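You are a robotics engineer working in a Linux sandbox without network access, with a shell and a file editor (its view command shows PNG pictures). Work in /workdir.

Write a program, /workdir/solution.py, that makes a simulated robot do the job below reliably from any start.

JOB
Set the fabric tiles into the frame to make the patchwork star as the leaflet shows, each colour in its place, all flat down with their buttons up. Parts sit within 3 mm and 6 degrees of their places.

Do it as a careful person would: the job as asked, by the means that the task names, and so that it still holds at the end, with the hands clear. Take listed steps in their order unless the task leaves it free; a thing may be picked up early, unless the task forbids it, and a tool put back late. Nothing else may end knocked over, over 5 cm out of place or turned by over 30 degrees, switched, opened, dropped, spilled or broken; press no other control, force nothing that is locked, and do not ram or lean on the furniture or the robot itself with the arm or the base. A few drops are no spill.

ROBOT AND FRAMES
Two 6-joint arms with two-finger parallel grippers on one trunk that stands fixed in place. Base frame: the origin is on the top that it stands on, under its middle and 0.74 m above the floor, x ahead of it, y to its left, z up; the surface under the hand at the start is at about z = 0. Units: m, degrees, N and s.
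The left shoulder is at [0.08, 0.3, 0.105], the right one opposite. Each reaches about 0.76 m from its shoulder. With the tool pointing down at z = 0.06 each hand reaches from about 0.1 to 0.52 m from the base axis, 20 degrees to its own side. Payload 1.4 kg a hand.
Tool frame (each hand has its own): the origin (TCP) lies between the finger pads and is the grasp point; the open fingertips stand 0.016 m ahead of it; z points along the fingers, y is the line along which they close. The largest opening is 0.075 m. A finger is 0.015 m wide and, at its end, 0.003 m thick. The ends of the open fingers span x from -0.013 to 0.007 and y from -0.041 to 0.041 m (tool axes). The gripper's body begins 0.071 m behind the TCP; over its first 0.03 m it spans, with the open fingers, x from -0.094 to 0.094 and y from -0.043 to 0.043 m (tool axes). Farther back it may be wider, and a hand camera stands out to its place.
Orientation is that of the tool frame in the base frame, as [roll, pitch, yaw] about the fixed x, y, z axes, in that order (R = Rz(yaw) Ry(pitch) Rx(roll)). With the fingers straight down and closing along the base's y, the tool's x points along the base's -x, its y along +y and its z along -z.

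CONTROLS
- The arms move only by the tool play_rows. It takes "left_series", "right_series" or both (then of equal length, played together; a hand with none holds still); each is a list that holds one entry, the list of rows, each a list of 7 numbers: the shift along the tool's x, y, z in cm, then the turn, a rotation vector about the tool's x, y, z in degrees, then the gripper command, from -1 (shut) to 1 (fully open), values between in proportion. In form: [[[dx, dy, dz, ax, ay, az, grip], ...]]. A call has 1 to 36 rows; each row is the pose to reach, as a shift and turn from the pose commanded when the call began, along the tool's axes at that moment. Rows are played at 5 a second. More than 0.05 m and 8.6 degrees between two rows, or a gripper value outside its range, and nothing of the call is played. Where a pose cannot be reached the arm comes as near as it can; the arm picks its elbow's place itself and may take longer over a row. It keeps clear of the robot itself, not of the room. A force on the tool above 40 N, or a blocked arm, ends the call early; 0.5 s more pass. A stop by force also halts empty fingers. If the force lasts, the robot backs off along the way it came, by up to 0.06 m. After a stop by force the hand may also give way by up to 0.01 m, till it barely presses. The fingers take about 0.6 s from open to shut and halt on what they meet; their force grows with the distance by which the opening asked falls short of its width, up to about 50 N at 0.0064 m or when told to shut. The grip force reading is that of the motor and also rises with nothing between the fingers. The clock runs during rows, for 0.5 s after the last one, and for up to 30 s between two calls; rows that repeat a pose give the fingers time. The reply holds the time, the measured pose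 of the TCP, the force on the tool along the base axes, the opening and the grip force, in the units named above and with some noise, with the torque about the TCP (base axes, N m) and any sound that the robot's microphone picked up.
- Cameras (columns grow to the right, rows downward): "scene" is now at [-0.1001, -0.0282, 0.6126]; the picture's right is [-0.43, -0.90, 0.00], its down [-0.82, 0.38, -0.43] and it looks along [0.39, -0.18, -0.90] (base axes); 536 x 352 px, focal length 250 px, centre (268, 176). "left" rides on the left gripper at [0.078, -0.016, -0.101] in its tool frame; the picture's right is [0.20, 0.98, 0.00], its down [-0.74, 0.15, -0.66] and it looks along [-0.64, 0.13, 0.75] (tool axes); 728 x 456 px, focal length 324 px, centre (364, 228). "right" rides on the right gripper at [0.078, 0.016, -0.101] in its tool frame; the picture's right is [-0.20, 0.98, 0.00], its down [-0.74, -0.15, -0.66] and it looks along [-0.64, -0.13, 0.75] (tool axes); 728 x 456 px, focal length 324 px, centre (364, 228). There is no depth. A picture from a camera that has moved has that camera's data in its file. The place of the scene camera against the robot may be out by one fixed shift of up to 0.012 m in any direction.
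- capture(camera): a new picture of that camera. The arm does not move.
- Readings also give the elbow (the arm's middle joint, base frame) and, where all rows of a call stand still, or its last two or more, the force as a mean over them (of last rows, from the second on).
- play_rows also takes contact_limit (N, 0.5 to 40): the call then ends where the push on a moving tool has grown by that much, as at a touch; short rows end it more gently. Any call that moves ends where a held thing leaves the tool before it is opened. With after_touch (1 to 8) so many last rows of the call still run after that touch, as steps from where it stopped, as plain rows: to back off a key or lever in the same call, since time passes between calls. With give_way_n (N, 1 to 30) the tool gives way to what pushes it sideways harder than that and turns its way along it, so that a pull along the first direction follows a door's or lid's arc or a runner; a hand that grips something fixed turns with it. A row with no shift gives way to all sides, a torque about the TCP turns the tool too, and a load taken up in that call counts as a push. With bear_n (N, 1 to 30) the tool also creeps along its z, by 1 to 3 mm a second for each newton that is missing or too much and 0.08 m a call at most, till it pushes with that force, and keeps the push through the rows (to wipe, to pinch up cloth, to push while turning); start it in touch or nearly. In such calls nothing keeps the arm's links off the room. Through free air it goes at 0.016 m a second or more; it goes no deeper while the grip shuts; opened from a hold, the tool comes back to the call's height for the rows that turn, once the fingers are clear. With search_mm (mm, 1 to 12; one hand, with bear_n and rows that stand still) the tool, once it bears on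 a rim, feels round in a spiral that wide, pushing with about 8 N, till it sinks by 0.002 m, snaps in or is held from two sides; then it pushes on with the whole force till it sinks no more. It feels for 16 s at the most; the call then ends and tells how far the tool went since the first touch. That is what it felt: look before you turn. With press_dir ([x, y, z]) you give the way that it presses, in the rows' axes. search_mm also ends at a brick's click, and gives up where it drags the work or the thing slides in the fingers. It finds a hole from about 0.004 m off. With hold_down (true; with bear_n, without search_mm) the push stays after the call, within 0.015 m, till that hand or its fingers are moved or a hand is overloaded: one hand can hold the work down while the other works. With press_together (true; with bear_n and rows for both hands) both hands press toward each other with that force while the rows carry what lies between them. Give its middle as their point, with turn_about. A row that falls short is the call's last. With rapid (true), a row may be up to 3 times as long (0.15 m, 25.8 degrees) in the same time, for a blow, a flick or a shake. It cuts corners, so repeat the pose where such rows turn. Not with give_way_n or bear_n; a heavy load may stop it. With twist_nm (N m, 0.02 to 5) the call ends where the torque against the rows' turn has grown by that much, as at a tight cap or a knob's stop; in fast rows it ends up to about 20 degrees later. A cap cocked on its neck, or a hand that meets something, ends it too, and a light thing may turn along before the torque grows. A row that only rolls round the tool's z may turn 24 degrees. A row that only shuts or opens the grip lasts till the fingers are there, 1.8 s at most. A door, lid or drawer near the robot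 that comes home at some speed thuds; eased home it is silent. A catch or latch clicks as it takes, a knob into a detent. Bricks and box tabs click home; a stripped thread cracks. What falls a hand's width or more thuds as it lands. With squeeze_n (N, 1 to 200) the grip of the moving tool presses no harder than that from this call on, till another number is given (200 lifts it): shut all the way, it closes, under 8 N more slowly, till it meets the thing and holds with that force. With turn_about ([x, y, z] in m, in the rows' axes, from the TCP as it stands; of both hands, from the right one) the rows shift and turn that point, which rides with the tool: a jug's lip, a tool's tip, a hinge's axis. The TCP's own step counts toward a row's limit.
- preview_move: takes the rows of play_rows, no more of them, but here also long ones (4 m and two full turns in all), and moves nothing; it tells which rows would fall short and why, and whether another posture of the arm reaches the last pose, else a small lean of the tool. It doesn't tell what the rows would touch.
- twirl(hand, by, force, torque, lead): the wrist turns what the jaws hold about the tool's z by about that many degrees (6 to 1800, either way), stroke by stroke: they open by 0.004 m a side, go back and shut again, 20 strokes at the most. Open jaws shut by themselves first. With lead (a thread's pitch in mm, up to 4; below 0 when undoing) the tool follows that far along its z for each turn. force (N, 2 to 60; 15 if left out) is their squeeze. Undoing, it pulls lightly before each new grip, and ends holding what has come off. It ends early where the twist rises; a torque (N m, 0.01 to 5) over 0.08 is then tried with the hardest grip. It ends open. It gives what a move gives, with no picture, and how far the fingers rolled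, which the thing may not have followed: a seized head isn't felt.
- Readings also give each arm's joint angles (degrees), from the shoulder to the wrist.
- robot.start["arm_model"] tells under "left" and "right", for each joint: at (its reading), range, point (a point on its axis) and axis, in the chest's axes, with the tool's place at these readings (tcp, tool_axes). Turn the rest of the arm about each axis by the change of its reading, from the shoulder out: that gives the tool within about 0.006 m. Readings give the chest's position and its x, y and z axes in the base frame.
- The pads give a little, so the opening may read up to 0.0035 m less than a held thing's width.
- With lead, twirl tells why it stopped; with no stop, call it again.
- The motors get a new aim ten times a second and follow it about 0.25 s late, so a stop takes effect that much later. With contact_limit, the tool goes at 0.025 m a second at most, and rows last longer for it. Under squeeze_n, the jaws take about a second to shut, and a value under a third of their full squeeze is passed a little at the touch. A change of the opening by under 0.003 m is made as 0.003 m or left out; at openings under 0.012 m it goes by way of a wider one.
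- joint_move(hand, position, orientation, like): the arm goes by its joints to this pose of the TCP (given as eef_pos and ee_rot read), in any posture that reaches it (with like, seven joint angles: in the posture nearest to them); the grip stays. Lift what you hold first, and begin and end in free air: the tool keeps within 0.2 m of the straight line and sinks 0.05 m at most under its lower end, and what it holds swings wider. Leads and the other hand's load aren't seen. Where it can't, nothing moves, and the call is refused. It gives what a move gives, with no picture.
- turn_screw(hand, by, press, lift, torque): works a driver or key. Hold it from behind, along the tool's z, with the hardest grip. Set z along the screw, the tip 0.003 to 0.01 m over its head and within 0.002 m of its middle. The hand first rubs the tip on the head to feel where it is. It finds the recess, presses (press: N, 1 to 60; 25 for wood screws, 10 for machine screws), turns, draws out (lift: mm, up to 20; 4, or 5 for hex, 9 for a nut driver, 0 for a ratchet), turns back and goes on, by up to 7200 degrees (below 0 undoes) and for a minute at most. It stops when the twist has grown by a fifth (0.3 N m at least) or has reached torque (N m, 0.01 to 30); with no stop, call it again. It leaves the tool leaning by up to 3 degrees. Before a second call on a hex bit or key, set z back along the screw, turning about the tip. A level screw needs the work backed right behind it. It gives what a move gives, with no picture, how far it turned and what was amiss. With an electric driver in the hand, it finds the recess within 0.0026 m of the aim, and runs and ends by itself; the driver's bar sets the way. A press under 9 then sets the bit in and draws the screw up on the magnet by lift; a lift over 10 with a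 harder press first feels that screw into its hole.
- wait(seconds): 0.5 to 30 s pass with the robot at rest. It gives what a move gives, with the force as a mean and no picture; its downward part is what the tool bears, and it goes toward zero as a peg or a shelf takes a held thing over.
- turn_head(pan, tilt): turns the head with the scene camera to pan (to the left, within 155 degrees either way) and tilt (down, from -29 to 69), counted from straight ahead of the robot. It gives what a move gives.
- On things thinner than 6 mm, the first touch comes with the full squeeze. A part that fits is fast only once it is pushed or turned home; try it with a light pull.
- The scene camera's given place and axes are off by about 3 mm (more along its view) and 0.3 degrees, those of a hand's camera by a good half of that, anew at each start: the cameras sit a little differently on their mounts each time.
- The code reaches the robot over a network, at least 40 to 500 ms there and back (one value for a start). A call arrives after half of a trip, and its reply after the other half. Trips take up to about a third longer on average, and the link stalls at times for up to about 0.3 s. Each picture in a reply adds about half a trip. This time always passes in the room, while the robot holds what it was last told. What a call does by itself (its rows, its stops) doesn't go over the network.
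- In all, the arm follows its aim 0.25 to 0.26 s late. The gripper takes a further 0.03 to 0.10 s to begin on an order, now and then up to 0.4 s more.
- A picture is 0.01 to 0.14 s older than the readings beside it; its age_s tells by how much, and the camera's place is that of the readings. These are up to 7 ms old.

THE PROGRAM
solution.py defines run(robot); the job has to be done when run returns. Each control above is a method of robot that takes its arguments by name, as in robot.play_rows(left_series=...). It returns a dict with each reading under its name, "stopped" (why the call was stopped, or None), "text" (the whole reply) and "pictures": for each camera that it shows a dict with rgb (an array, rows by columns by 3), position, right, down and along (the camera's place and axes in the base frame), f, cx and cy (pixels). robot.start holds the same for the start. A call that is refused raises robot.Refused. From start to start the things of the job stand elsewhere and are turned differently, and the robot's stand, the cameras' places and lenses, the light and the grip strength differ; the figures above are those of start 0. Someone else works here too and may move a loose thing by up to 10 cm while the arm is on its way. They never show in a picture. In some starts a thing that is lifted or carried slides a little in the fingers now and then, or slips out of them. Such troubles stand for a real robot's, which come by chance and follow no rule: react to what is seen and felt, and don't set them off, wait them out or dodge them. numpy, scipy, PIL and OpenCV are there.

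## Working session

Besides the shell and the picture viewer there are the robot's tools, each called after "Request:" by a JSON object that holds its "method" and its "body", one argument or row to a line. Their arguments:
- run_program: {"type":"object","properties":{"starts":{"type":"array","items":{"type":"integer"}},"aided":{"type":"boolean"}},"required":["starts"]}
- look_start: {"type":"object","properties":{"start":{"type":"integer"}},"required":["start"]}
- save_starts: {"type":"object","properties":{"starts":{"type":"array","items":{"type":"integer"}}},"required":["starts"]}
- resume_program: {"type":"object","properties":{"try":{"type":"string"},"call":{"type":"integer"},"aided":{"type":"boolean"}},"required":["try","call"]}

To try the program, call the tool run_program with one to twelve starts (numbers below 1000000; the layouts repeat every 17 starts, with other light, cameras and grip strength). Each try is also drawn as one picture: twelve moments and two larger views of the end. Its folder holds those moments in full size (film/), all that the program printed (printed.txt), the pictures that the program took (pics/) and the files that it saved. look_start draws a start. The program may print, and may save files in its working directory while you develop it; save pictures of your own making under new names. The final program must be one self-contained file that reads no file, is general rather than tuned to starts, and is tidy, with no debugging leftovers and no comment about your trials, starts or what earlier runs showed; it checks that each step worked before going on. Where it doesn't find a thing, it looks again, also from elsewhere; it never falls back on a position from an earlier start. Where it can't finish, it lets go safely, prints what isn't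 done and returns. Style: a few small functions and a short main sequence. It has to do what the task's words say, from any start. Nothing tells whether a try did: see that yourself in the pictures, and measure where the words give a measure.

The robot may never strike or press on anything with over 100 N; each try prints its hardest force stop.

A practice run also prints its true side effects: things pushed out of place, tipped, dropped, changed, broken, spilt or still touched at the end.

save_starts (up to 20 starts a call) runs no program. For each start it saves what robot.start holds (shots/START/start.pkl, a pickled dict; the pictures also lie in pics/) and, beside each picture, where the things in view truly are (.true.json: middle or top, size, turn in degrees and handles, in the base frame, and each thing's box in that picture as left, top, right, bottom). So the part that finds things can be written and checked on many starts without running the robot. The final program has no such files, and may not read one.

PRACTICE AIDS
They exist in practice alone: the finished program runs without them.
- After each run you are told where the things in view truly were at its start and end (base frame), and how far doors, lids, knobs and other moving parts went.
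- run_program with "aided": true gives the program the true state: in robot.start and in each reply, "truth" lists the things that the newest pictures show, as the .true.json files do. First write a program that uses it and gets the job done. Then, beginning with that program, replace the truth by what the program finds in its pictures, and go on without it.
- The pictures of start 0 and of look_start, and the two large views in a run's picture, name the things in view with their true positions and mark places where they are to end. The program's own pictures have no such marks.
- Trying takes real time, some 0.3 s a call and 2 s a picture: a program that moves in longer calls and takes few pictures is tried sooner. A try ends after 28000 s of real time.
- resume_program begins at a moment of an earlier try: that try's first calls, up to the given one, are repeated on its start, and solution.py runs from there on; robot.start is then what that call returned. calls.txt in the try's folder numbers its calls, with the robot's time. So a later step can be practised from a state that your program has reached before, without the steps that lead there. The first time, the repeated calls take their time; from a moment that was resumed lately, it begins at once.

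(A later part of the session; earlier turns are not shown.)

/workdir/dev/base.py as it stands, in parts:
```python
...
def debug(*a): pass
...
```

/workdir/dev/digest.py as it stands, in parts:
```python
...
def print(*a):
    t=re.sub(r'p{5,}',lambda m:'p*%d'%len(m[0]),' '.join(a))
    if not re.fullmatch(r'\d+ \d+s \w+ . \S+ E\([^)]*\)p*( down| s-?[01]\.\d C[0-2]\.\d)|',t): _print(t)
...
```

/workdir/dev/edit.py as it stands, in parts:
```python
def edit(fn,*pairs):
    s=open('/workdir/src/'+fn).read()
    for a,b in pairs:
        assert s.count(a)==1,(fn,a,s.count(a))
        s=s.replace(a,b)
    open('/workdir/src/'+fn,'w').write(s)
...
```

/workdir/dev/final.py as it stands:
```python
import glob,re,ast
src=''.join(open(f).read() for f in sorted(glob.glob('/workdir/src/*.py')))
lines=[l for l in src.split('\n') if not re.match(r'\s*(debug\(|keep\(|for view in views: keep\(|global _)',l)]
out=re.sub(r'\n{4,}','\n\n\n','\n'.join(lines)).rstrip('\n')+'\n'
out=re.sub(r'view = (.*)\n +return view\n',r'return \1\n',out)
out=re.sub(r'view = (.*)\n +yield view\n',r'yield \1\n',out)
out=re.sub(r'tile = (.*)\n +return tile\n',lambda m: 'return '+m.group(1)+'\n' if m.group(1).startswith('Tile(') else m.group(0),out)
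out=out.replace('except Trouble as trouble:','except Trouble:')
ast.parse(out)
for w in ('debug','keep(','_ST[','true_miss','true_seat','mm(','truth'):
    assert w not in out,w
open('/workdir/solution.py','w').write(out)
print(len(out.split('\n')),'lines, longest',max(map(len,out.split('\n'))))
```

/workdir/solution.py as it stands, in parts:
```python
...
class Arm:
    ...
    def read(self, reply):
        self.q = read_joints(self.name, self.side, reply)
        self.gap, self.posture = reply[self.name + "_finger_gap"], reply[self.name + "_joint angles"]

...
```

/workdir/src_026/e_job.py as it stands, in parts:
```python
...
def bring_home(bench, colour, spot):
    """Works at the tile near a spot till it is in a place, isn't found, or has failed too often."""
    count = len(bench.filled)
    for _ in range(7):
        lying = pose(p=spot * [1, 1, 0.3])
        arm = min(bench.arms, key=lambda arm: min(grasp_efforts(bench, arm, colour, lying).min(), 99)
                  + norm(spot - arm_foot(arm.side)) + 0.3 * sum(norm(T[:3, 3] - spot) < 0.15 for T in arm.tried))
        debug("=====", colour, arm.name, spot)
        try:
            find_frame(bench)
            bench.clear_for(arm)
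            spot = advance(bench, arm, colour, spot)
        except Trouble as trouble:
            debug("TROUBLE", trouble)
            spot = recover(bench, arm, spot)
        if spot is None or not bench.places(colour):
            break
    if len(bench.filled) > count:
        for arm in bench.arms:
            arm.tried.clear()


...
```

View /workdir/v/end026_0.png

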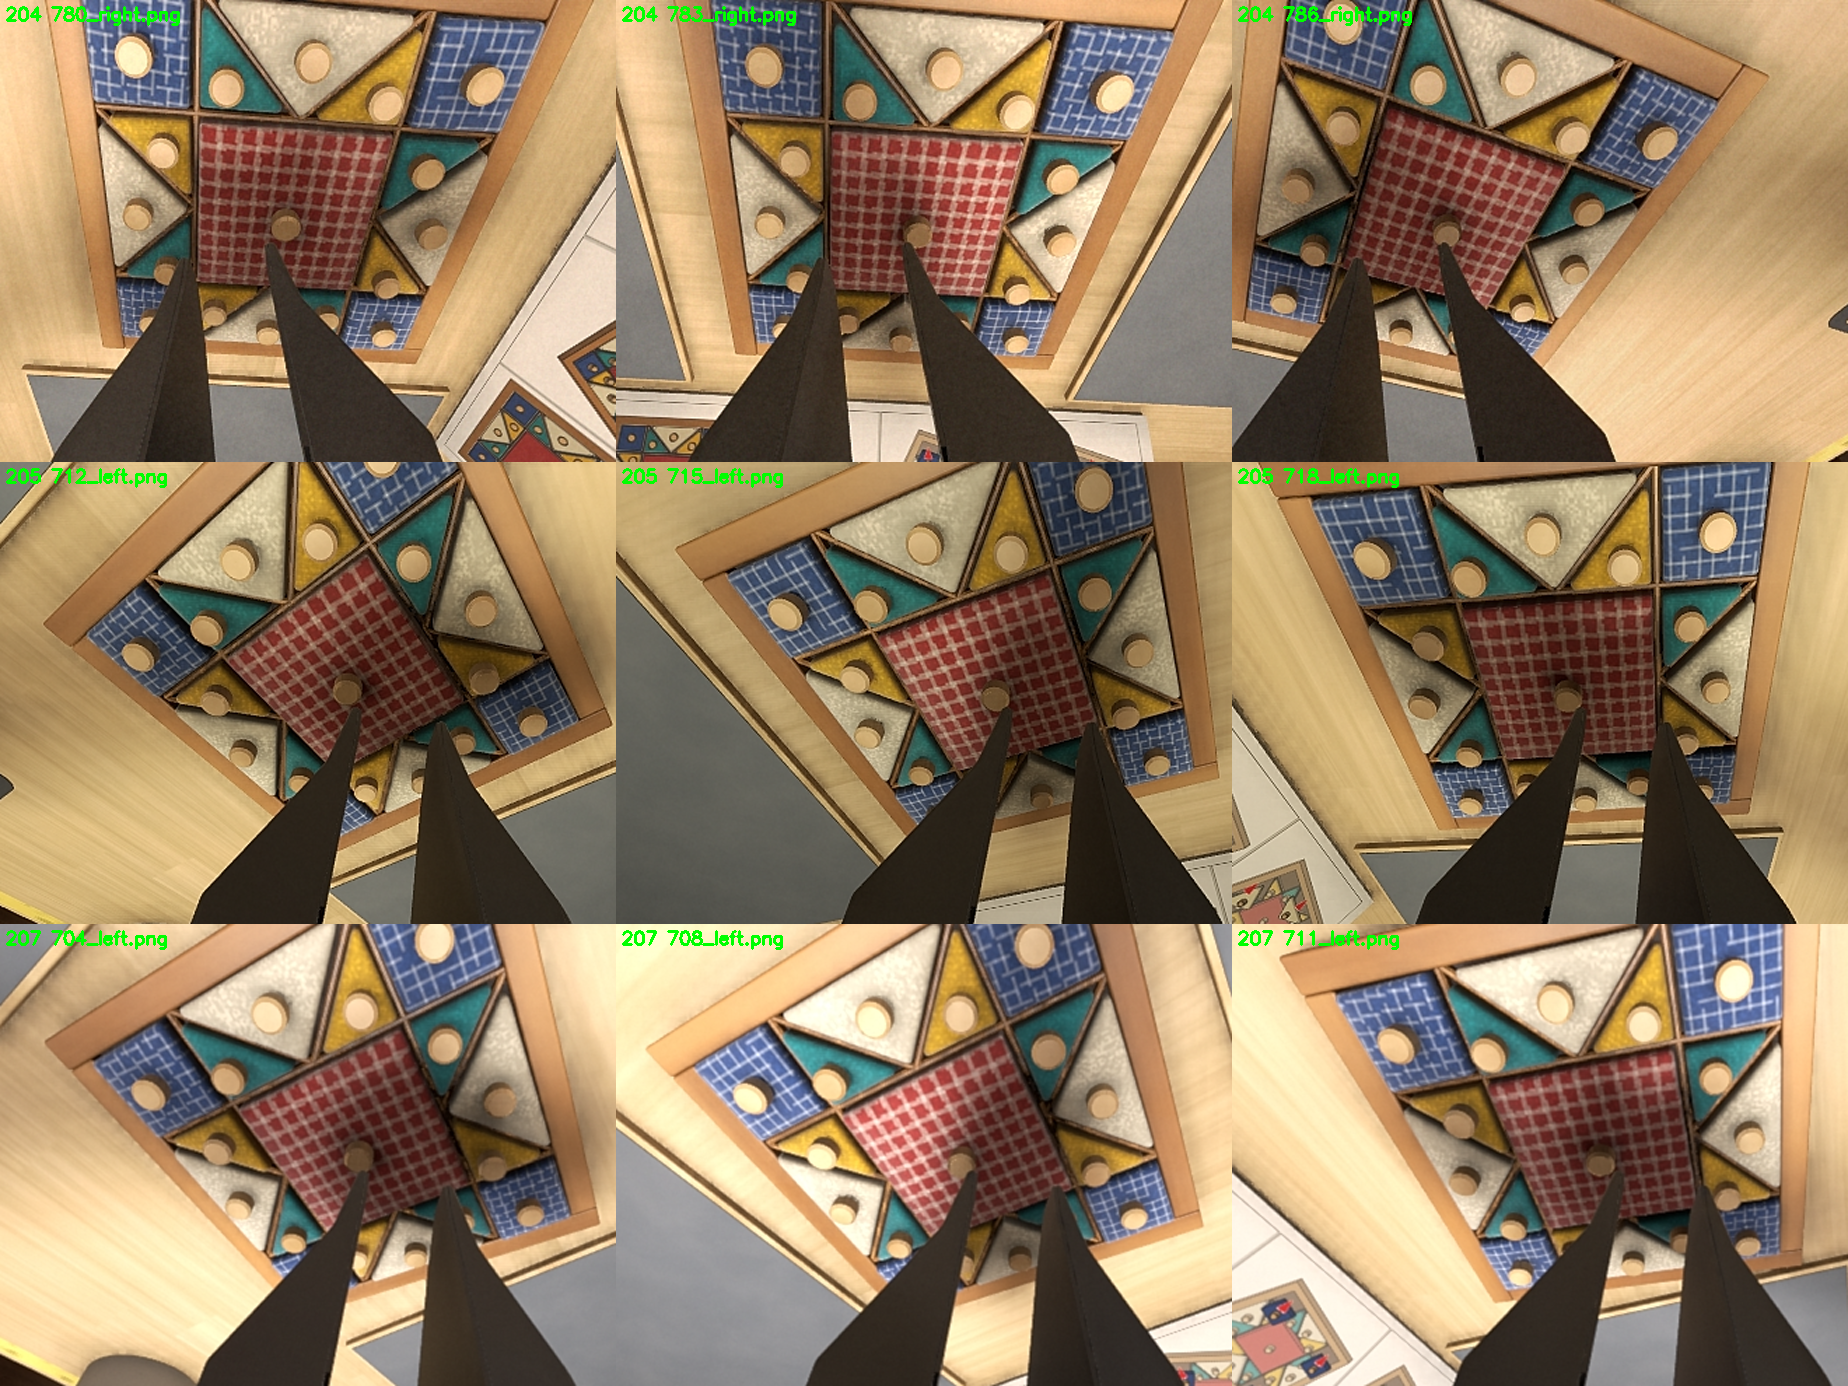

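View /workdir/v/end026_1.png

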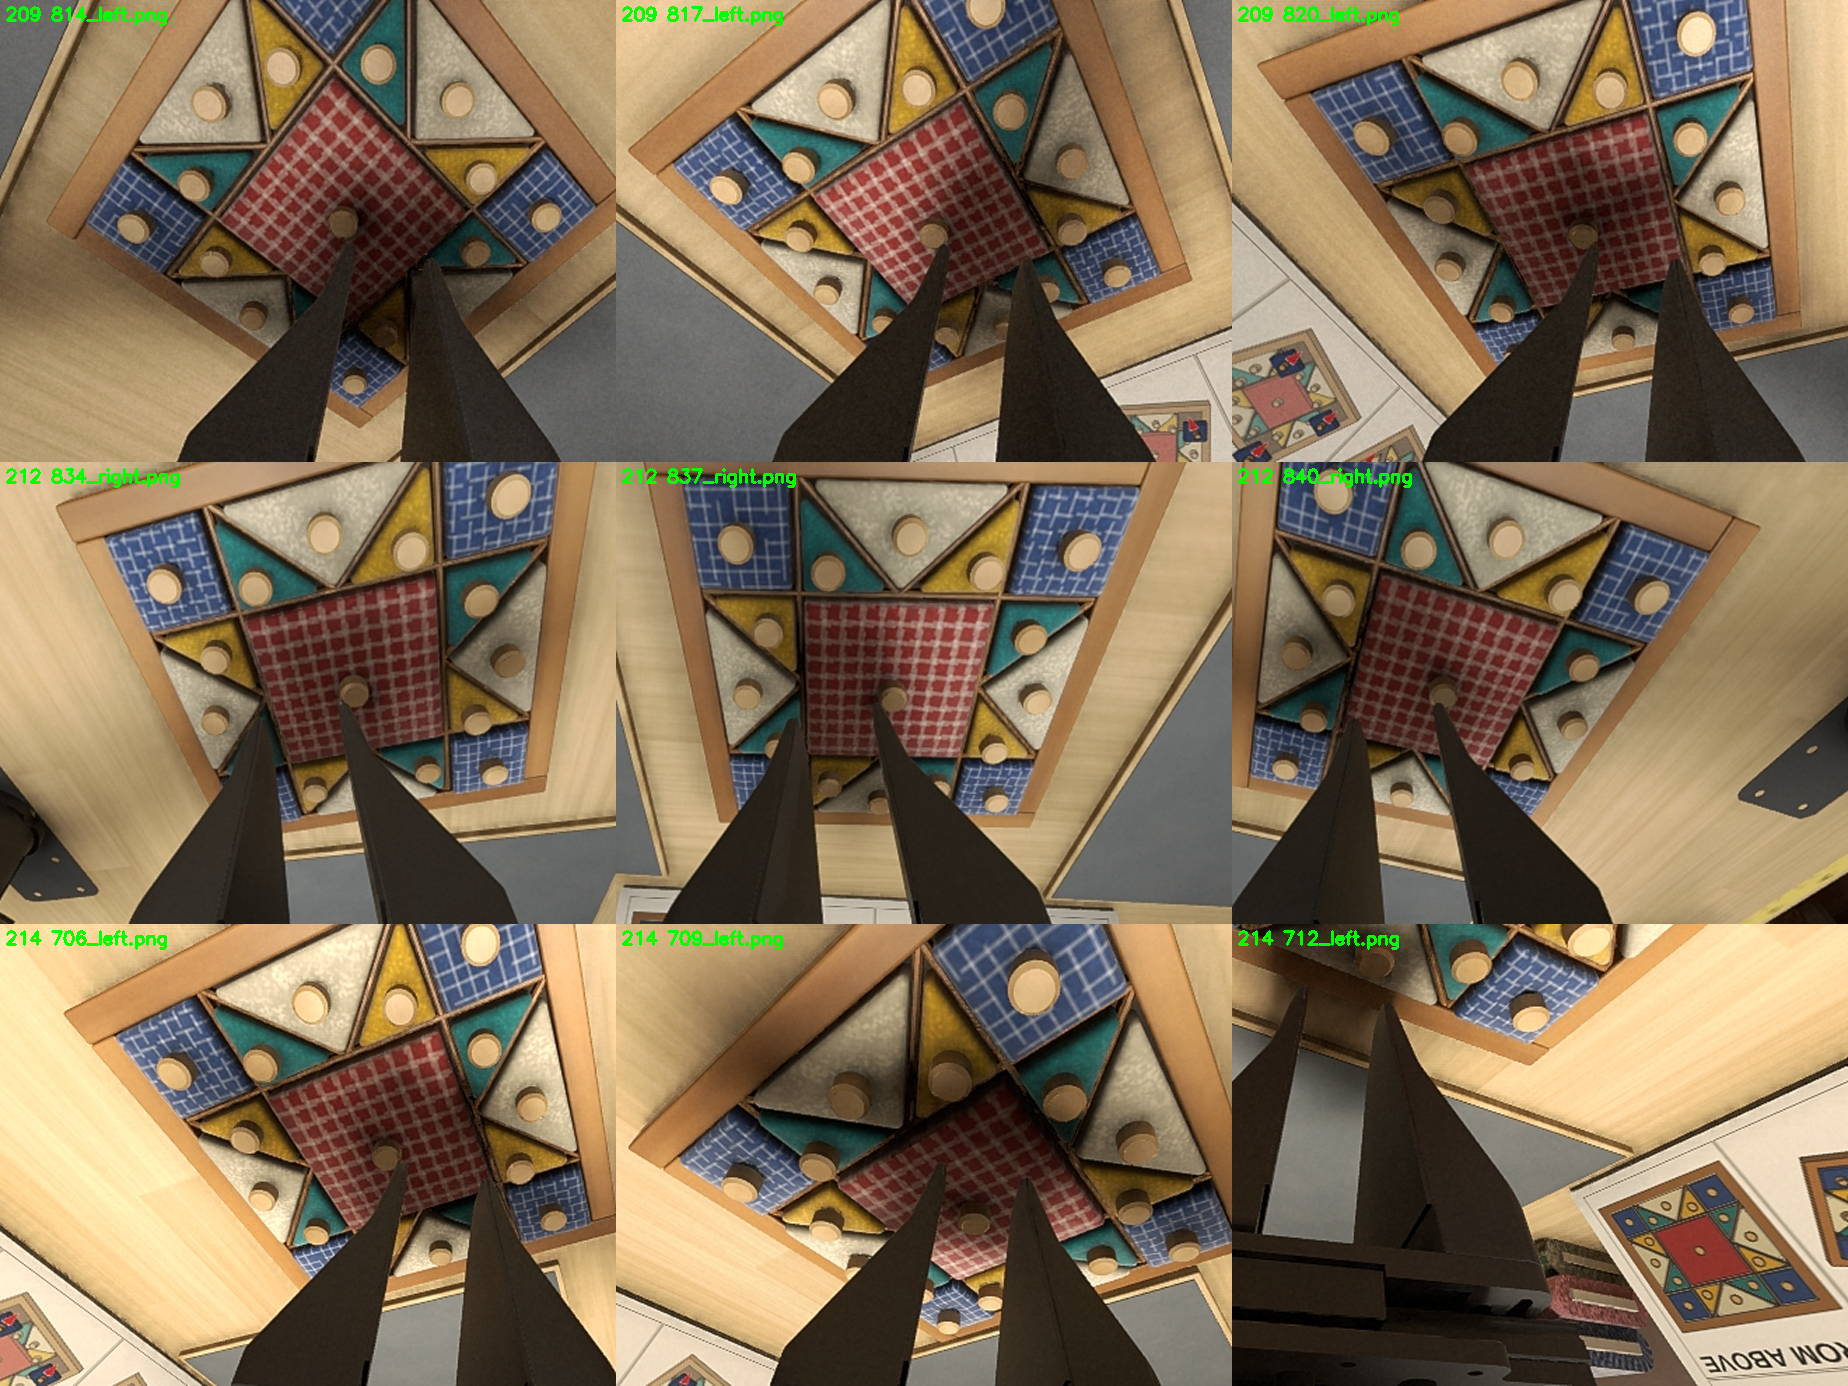

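View /workdir/v/end026_2.png

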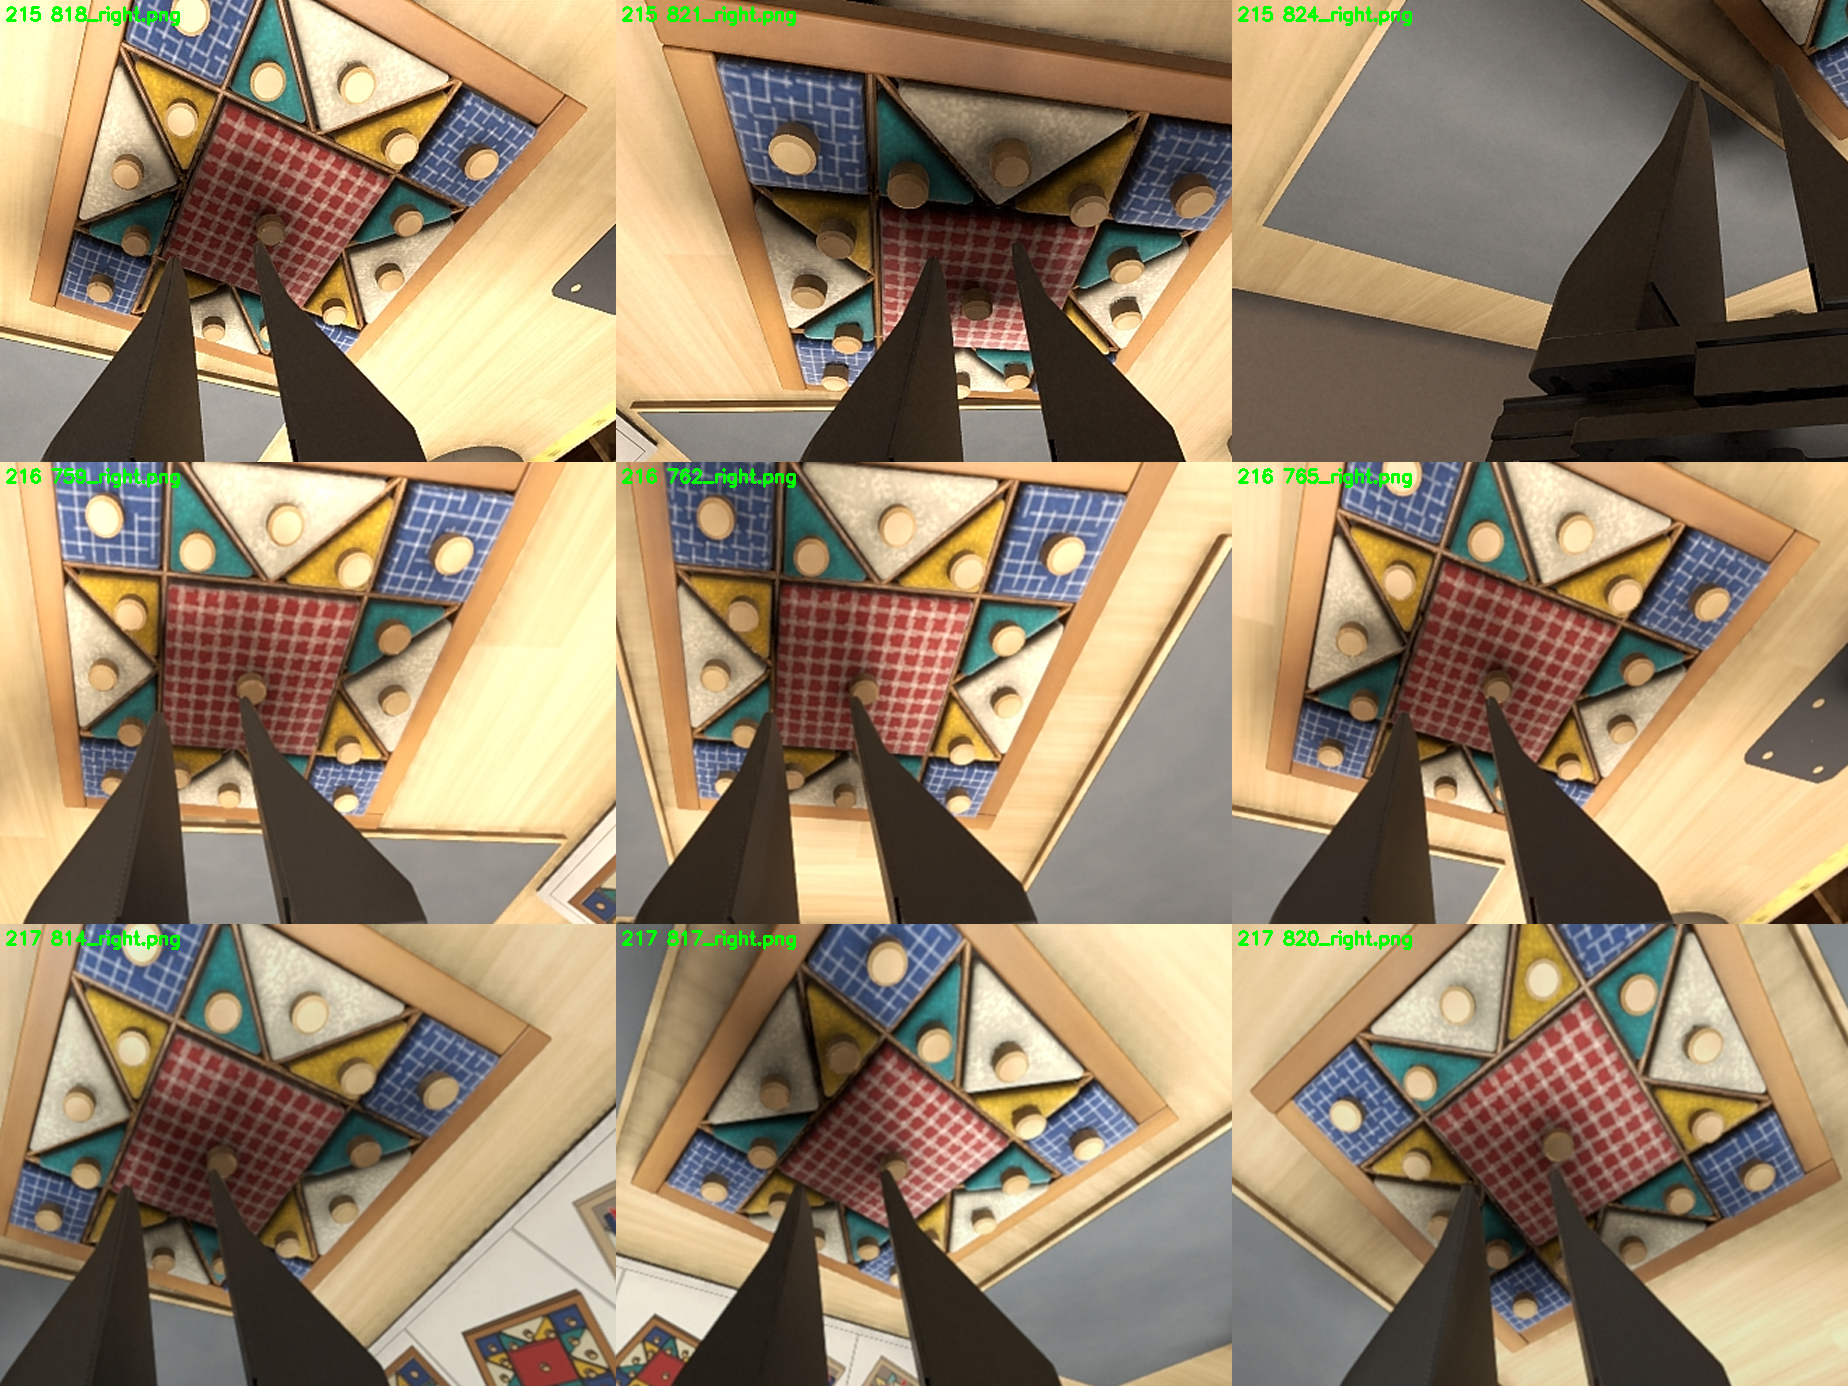

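View /workdir/v/end026_3.png

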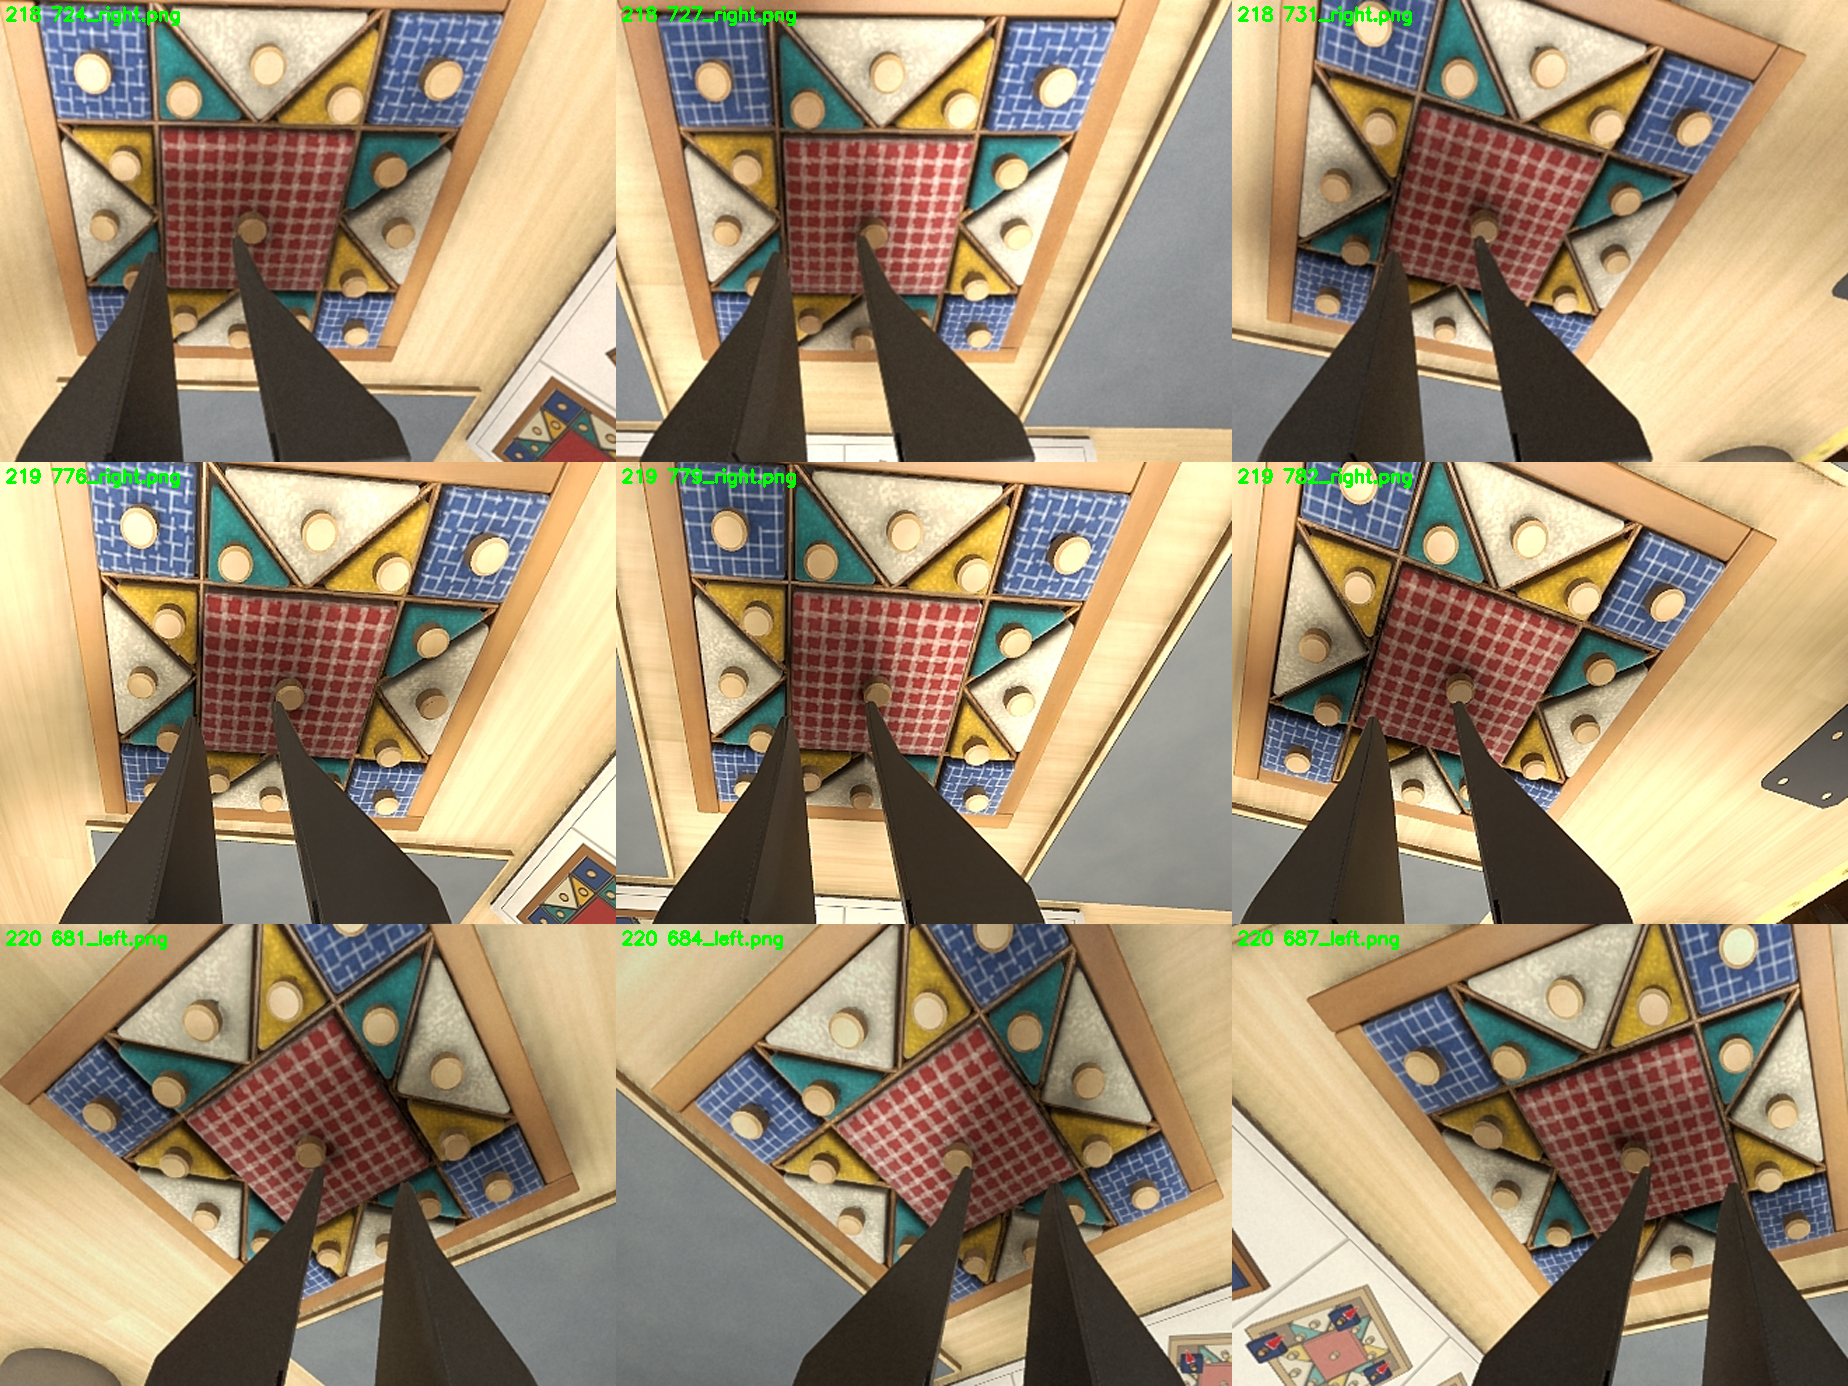

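```bash
cd /workdir; grep -v "s play_rows$\|s capture$\|s preview_move$\|s joint_move$\|s turn_head$" runs/026_start*/calls.txt | cut -c1-250 | head -20; for d in runs/026_start*; do echo $d $(grep -c joint_move $d/calls.txt) $(grep -c turn_head $d/calls.txt); done; grep -n "def check_place" -A22 src/e_job.py | cut -c1-170; grep -n "def seat_tile" -A42 src/e_job.py | cut -c1-170; cat dev/edit.py; grep -h "TROUBLE" runs/02[345]_*/printed.txt | cut -c1-220 | sed 's/^[0-9. ]*//' | sort | uniq -c | sort -rn | head -20
```

```text
runs/026_start204 17 2
runs/026_start205 17 2
runs/026_start207 17 2
runs/026_start209 25 2
runs/026_start212 21 2
runs/026_start214 20 2
runs/026_start215 20 2
runs/026_start216 17 2
runs/026_start217 21 2
runs/026_start218 18 2
runs/026_start219 18 2
runs/026_start220 17 2
428:def check_place(bench, arm, colour, k):
429-    """Looks whether the tile lies flat in its place. If not, opens the place again and gives where to look."""
430-    spot, roll = apply(bench.places(colour, filled=True)[k], SHAPES[colour].middle), arm.q[5] / DEG
431-    sights = look_round(bench, arm, spot, (roll, roll - np.copysign(130, roll)), lean=10)
432-    good = lies_flat(sights, colour, k)
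433-    if good is None:
434-        view, place = sights[-1][0], sights[-1][1] @ PLACES[colour][k]
435-        floor = sample(view.colours["floor"], view.project(apply(place, SHAPES[colour].top * [0.7, 0.7, 0.5]))[None])
436-        tile = measure(bench, arm, colour, spot, view)
437-        good = tile.lies_at(place) if tile else floor.mean() < 0.16
438-    if good:
439-        return None
440-    debug("REOPENED")
441-    bench.filled.remove((colour, k))
442-    return spot
443-
444-
445-def inspect(bench):
446-    """Looks the whole frame over, and takes a closer look at every tile that doesn't plainly lie in its place."""
447-    middle = bench.calibration.frame()[:3, 3]
448-    arm = min(bench.arms, key=lambda arm: norm(middle - arm_foot(arm.side)))
449-    bench.clear_for(arm)
450-    sights = look_round(bench, arm, middle, (-100, 0, 100), lean=5, height=0.13, slant=27)
340:def seat_tile(bench, arm, seat):
341-    """Lines the held tile up over its cell, lowers it till it is felt to rest on the frame's floor, and lets go.
342-    Keeps hold of it and gives False if something else is felt in the cell."""
343-    colour, held = arm.load
344-
345-    def wanted():
346-        nonlocal held
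347-        view, tool = arm.look(), arm.tool
348-        tile, slipped = see_load(arm, view, CARRIED_GRIP), see_load(arm, view, SLIPPED_GRIP)
349-        if slipped.share > tile.share + 0.2 or (inv(tool) @ tile.pose - arm.load[1])[0, 3] > 0.0014:
350-            debug("SLIPPED")
351-            tile, arm.load = slipped, (colour, inv(tool) @ slipped.pose)
352-        keep("over", view, col=colour, T=tile.pose, tool=tool, F=bench.calibration.frame(), S=seat, prior=arm.load[1], side=arm.side)
353-        if not tile.seen:
354-            raise Trouble("the tile isn't in the hand as it was")
355-        held = inv(tool) @ tile.pose
356-        frame = bench.see_frame(arm, view.without([apply(tile.pose, tile.shape.hull)], 4))
357-        return arm.tool @ inv(tool) @ shifted(frame @ seat, HOVER * UP) @ inv(held)
358-
359-    for off_the_rim in (0.0005, 0.002):
360-        seat = shifted(seat, -off_the_rim * unit(seat[:3, 3] * [1, 1, 0]))
361-        above = shifted(bench.calibration.frame() @ seat, (HOVER + 0.007) * UP) @ inv(held)
362-        above = arm.align(above, -UP, wanted, 0.0012)
363-        short = HOVER - arm.touch(above, -UP, HOVER)
364-        if short > 0.0105:
365-            debug("REOPENED blocked")
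366-            return False
367-        if short > 0.002:
368-            debug("unwiggled %.1f" % (((above - arm.tool)[2, 3] - HOVER) * 1000))
369-            arm.wiggle()
370-        debug("sunk %.1f" % (((above - arm.tool)[2, 3] - HOVER) * 1000), true_seat(bench.calibration.frame(), seat, colour))
371-        if (above - arm.tool)[2, 3] > HOVER - 0.0035:
372-            break
373-    let_go(arm, OPEN)
374-    return True
375-
376-
377-def resting_poses(bench, arm):
378-    """Tool poses that would lay the held tile on a free spot, and the cost of each."""
379-    colour, held = arm.load
380-    shape, view = SHAPES[colour], bench.overview()
381-    inland = (GRID[..., 0] > 0.08) & (GRID[..., 0] < 0.53) & (abs(GRID[..., 1] - bench.calibration.table_middle) < 0.52)
382-    rooms = [cv2.distanceTransform(np.uint8(inland & (cv2.medianBlur(from_above(view, name), 3) > 0.4)), cv2.DIST_L2, 5)
def edit(fn,*pairs):
    s=open('/workdir/src/'+fn).read()
    for a,b in pairs:
        assert s.count(a)==1,(fn,a,s.count(a))
        s=s.replace(a,b)
    open('/workdir/src/'+fn,'w').write(s)
def swap(fn,start,end,new):
    s=open('/workdir/src/'+fn).read();i=s.index(start);j=s.index(end,i) if end else len(s)
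    open('/workdir/src/'+fn,'w').write(s[:i]+new+s[j:])
```

```bash
cd /workdir && python3 - <<'E'
import sys; sys.path.insert(0,'dev')
from edit import edit
edit('e_job.py',
 ('''    debug("REOPENED")
''','''    debug("REOPENED")
    print(f"A {colour} tile doesn't lie flat in its place and will be set again.")
'''),
 ('''            debug("SLIPPED")
''','''            debug("SLIPPED")
            print(f"The {colour} tile has slid in the fingers.")
'''),
 ('''            debug("REOPENED blocked")
''','''            debug("REOPENED blocked")
            print(f"Something is in the way of the {colour} tile.")
'''),
 ('''            debug("TROUBLE", trouble)
''','''            debug("TROUBLE", trouble)
            print(f"A {colour} tile needs another try: {trouble}")
'''))
s=open('dev/final.py').read()
s=s.replace("out=out.replace('except Trouble as trouble:','except Trouble:')\n","")
open('dev/final.py','w').write(s)
E
python3 dev/final.py && diff final_026.py solution.py; cp solution.py final_027.py; python3 -c "
for s in [342,344,346,347,349,357,365,367,369,377,379,387]: print(s,s%17,end='; ')"
```

```text
1513 lines, longest 127
1331a1332
>             print(f"The {colour} tile has slid in the fingers.")
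1344a1346
>             print(f"Something is in the way of the {colour} tile.")
1413a1416
>     print(f"A {colour} tile doesn't lie flat in its place and will be set again.")
1478c1481,1482
<         except Trouble:
---
>         except Trouble as trouble:
>             print(f"A {colour} tile needs another try: {trouble}")
342 2; 344 4; 346 6; 347 7; 349 9; 357 0; 365 8; 367 10; 369 12; 377 3; 379 5; 387 13; 
```

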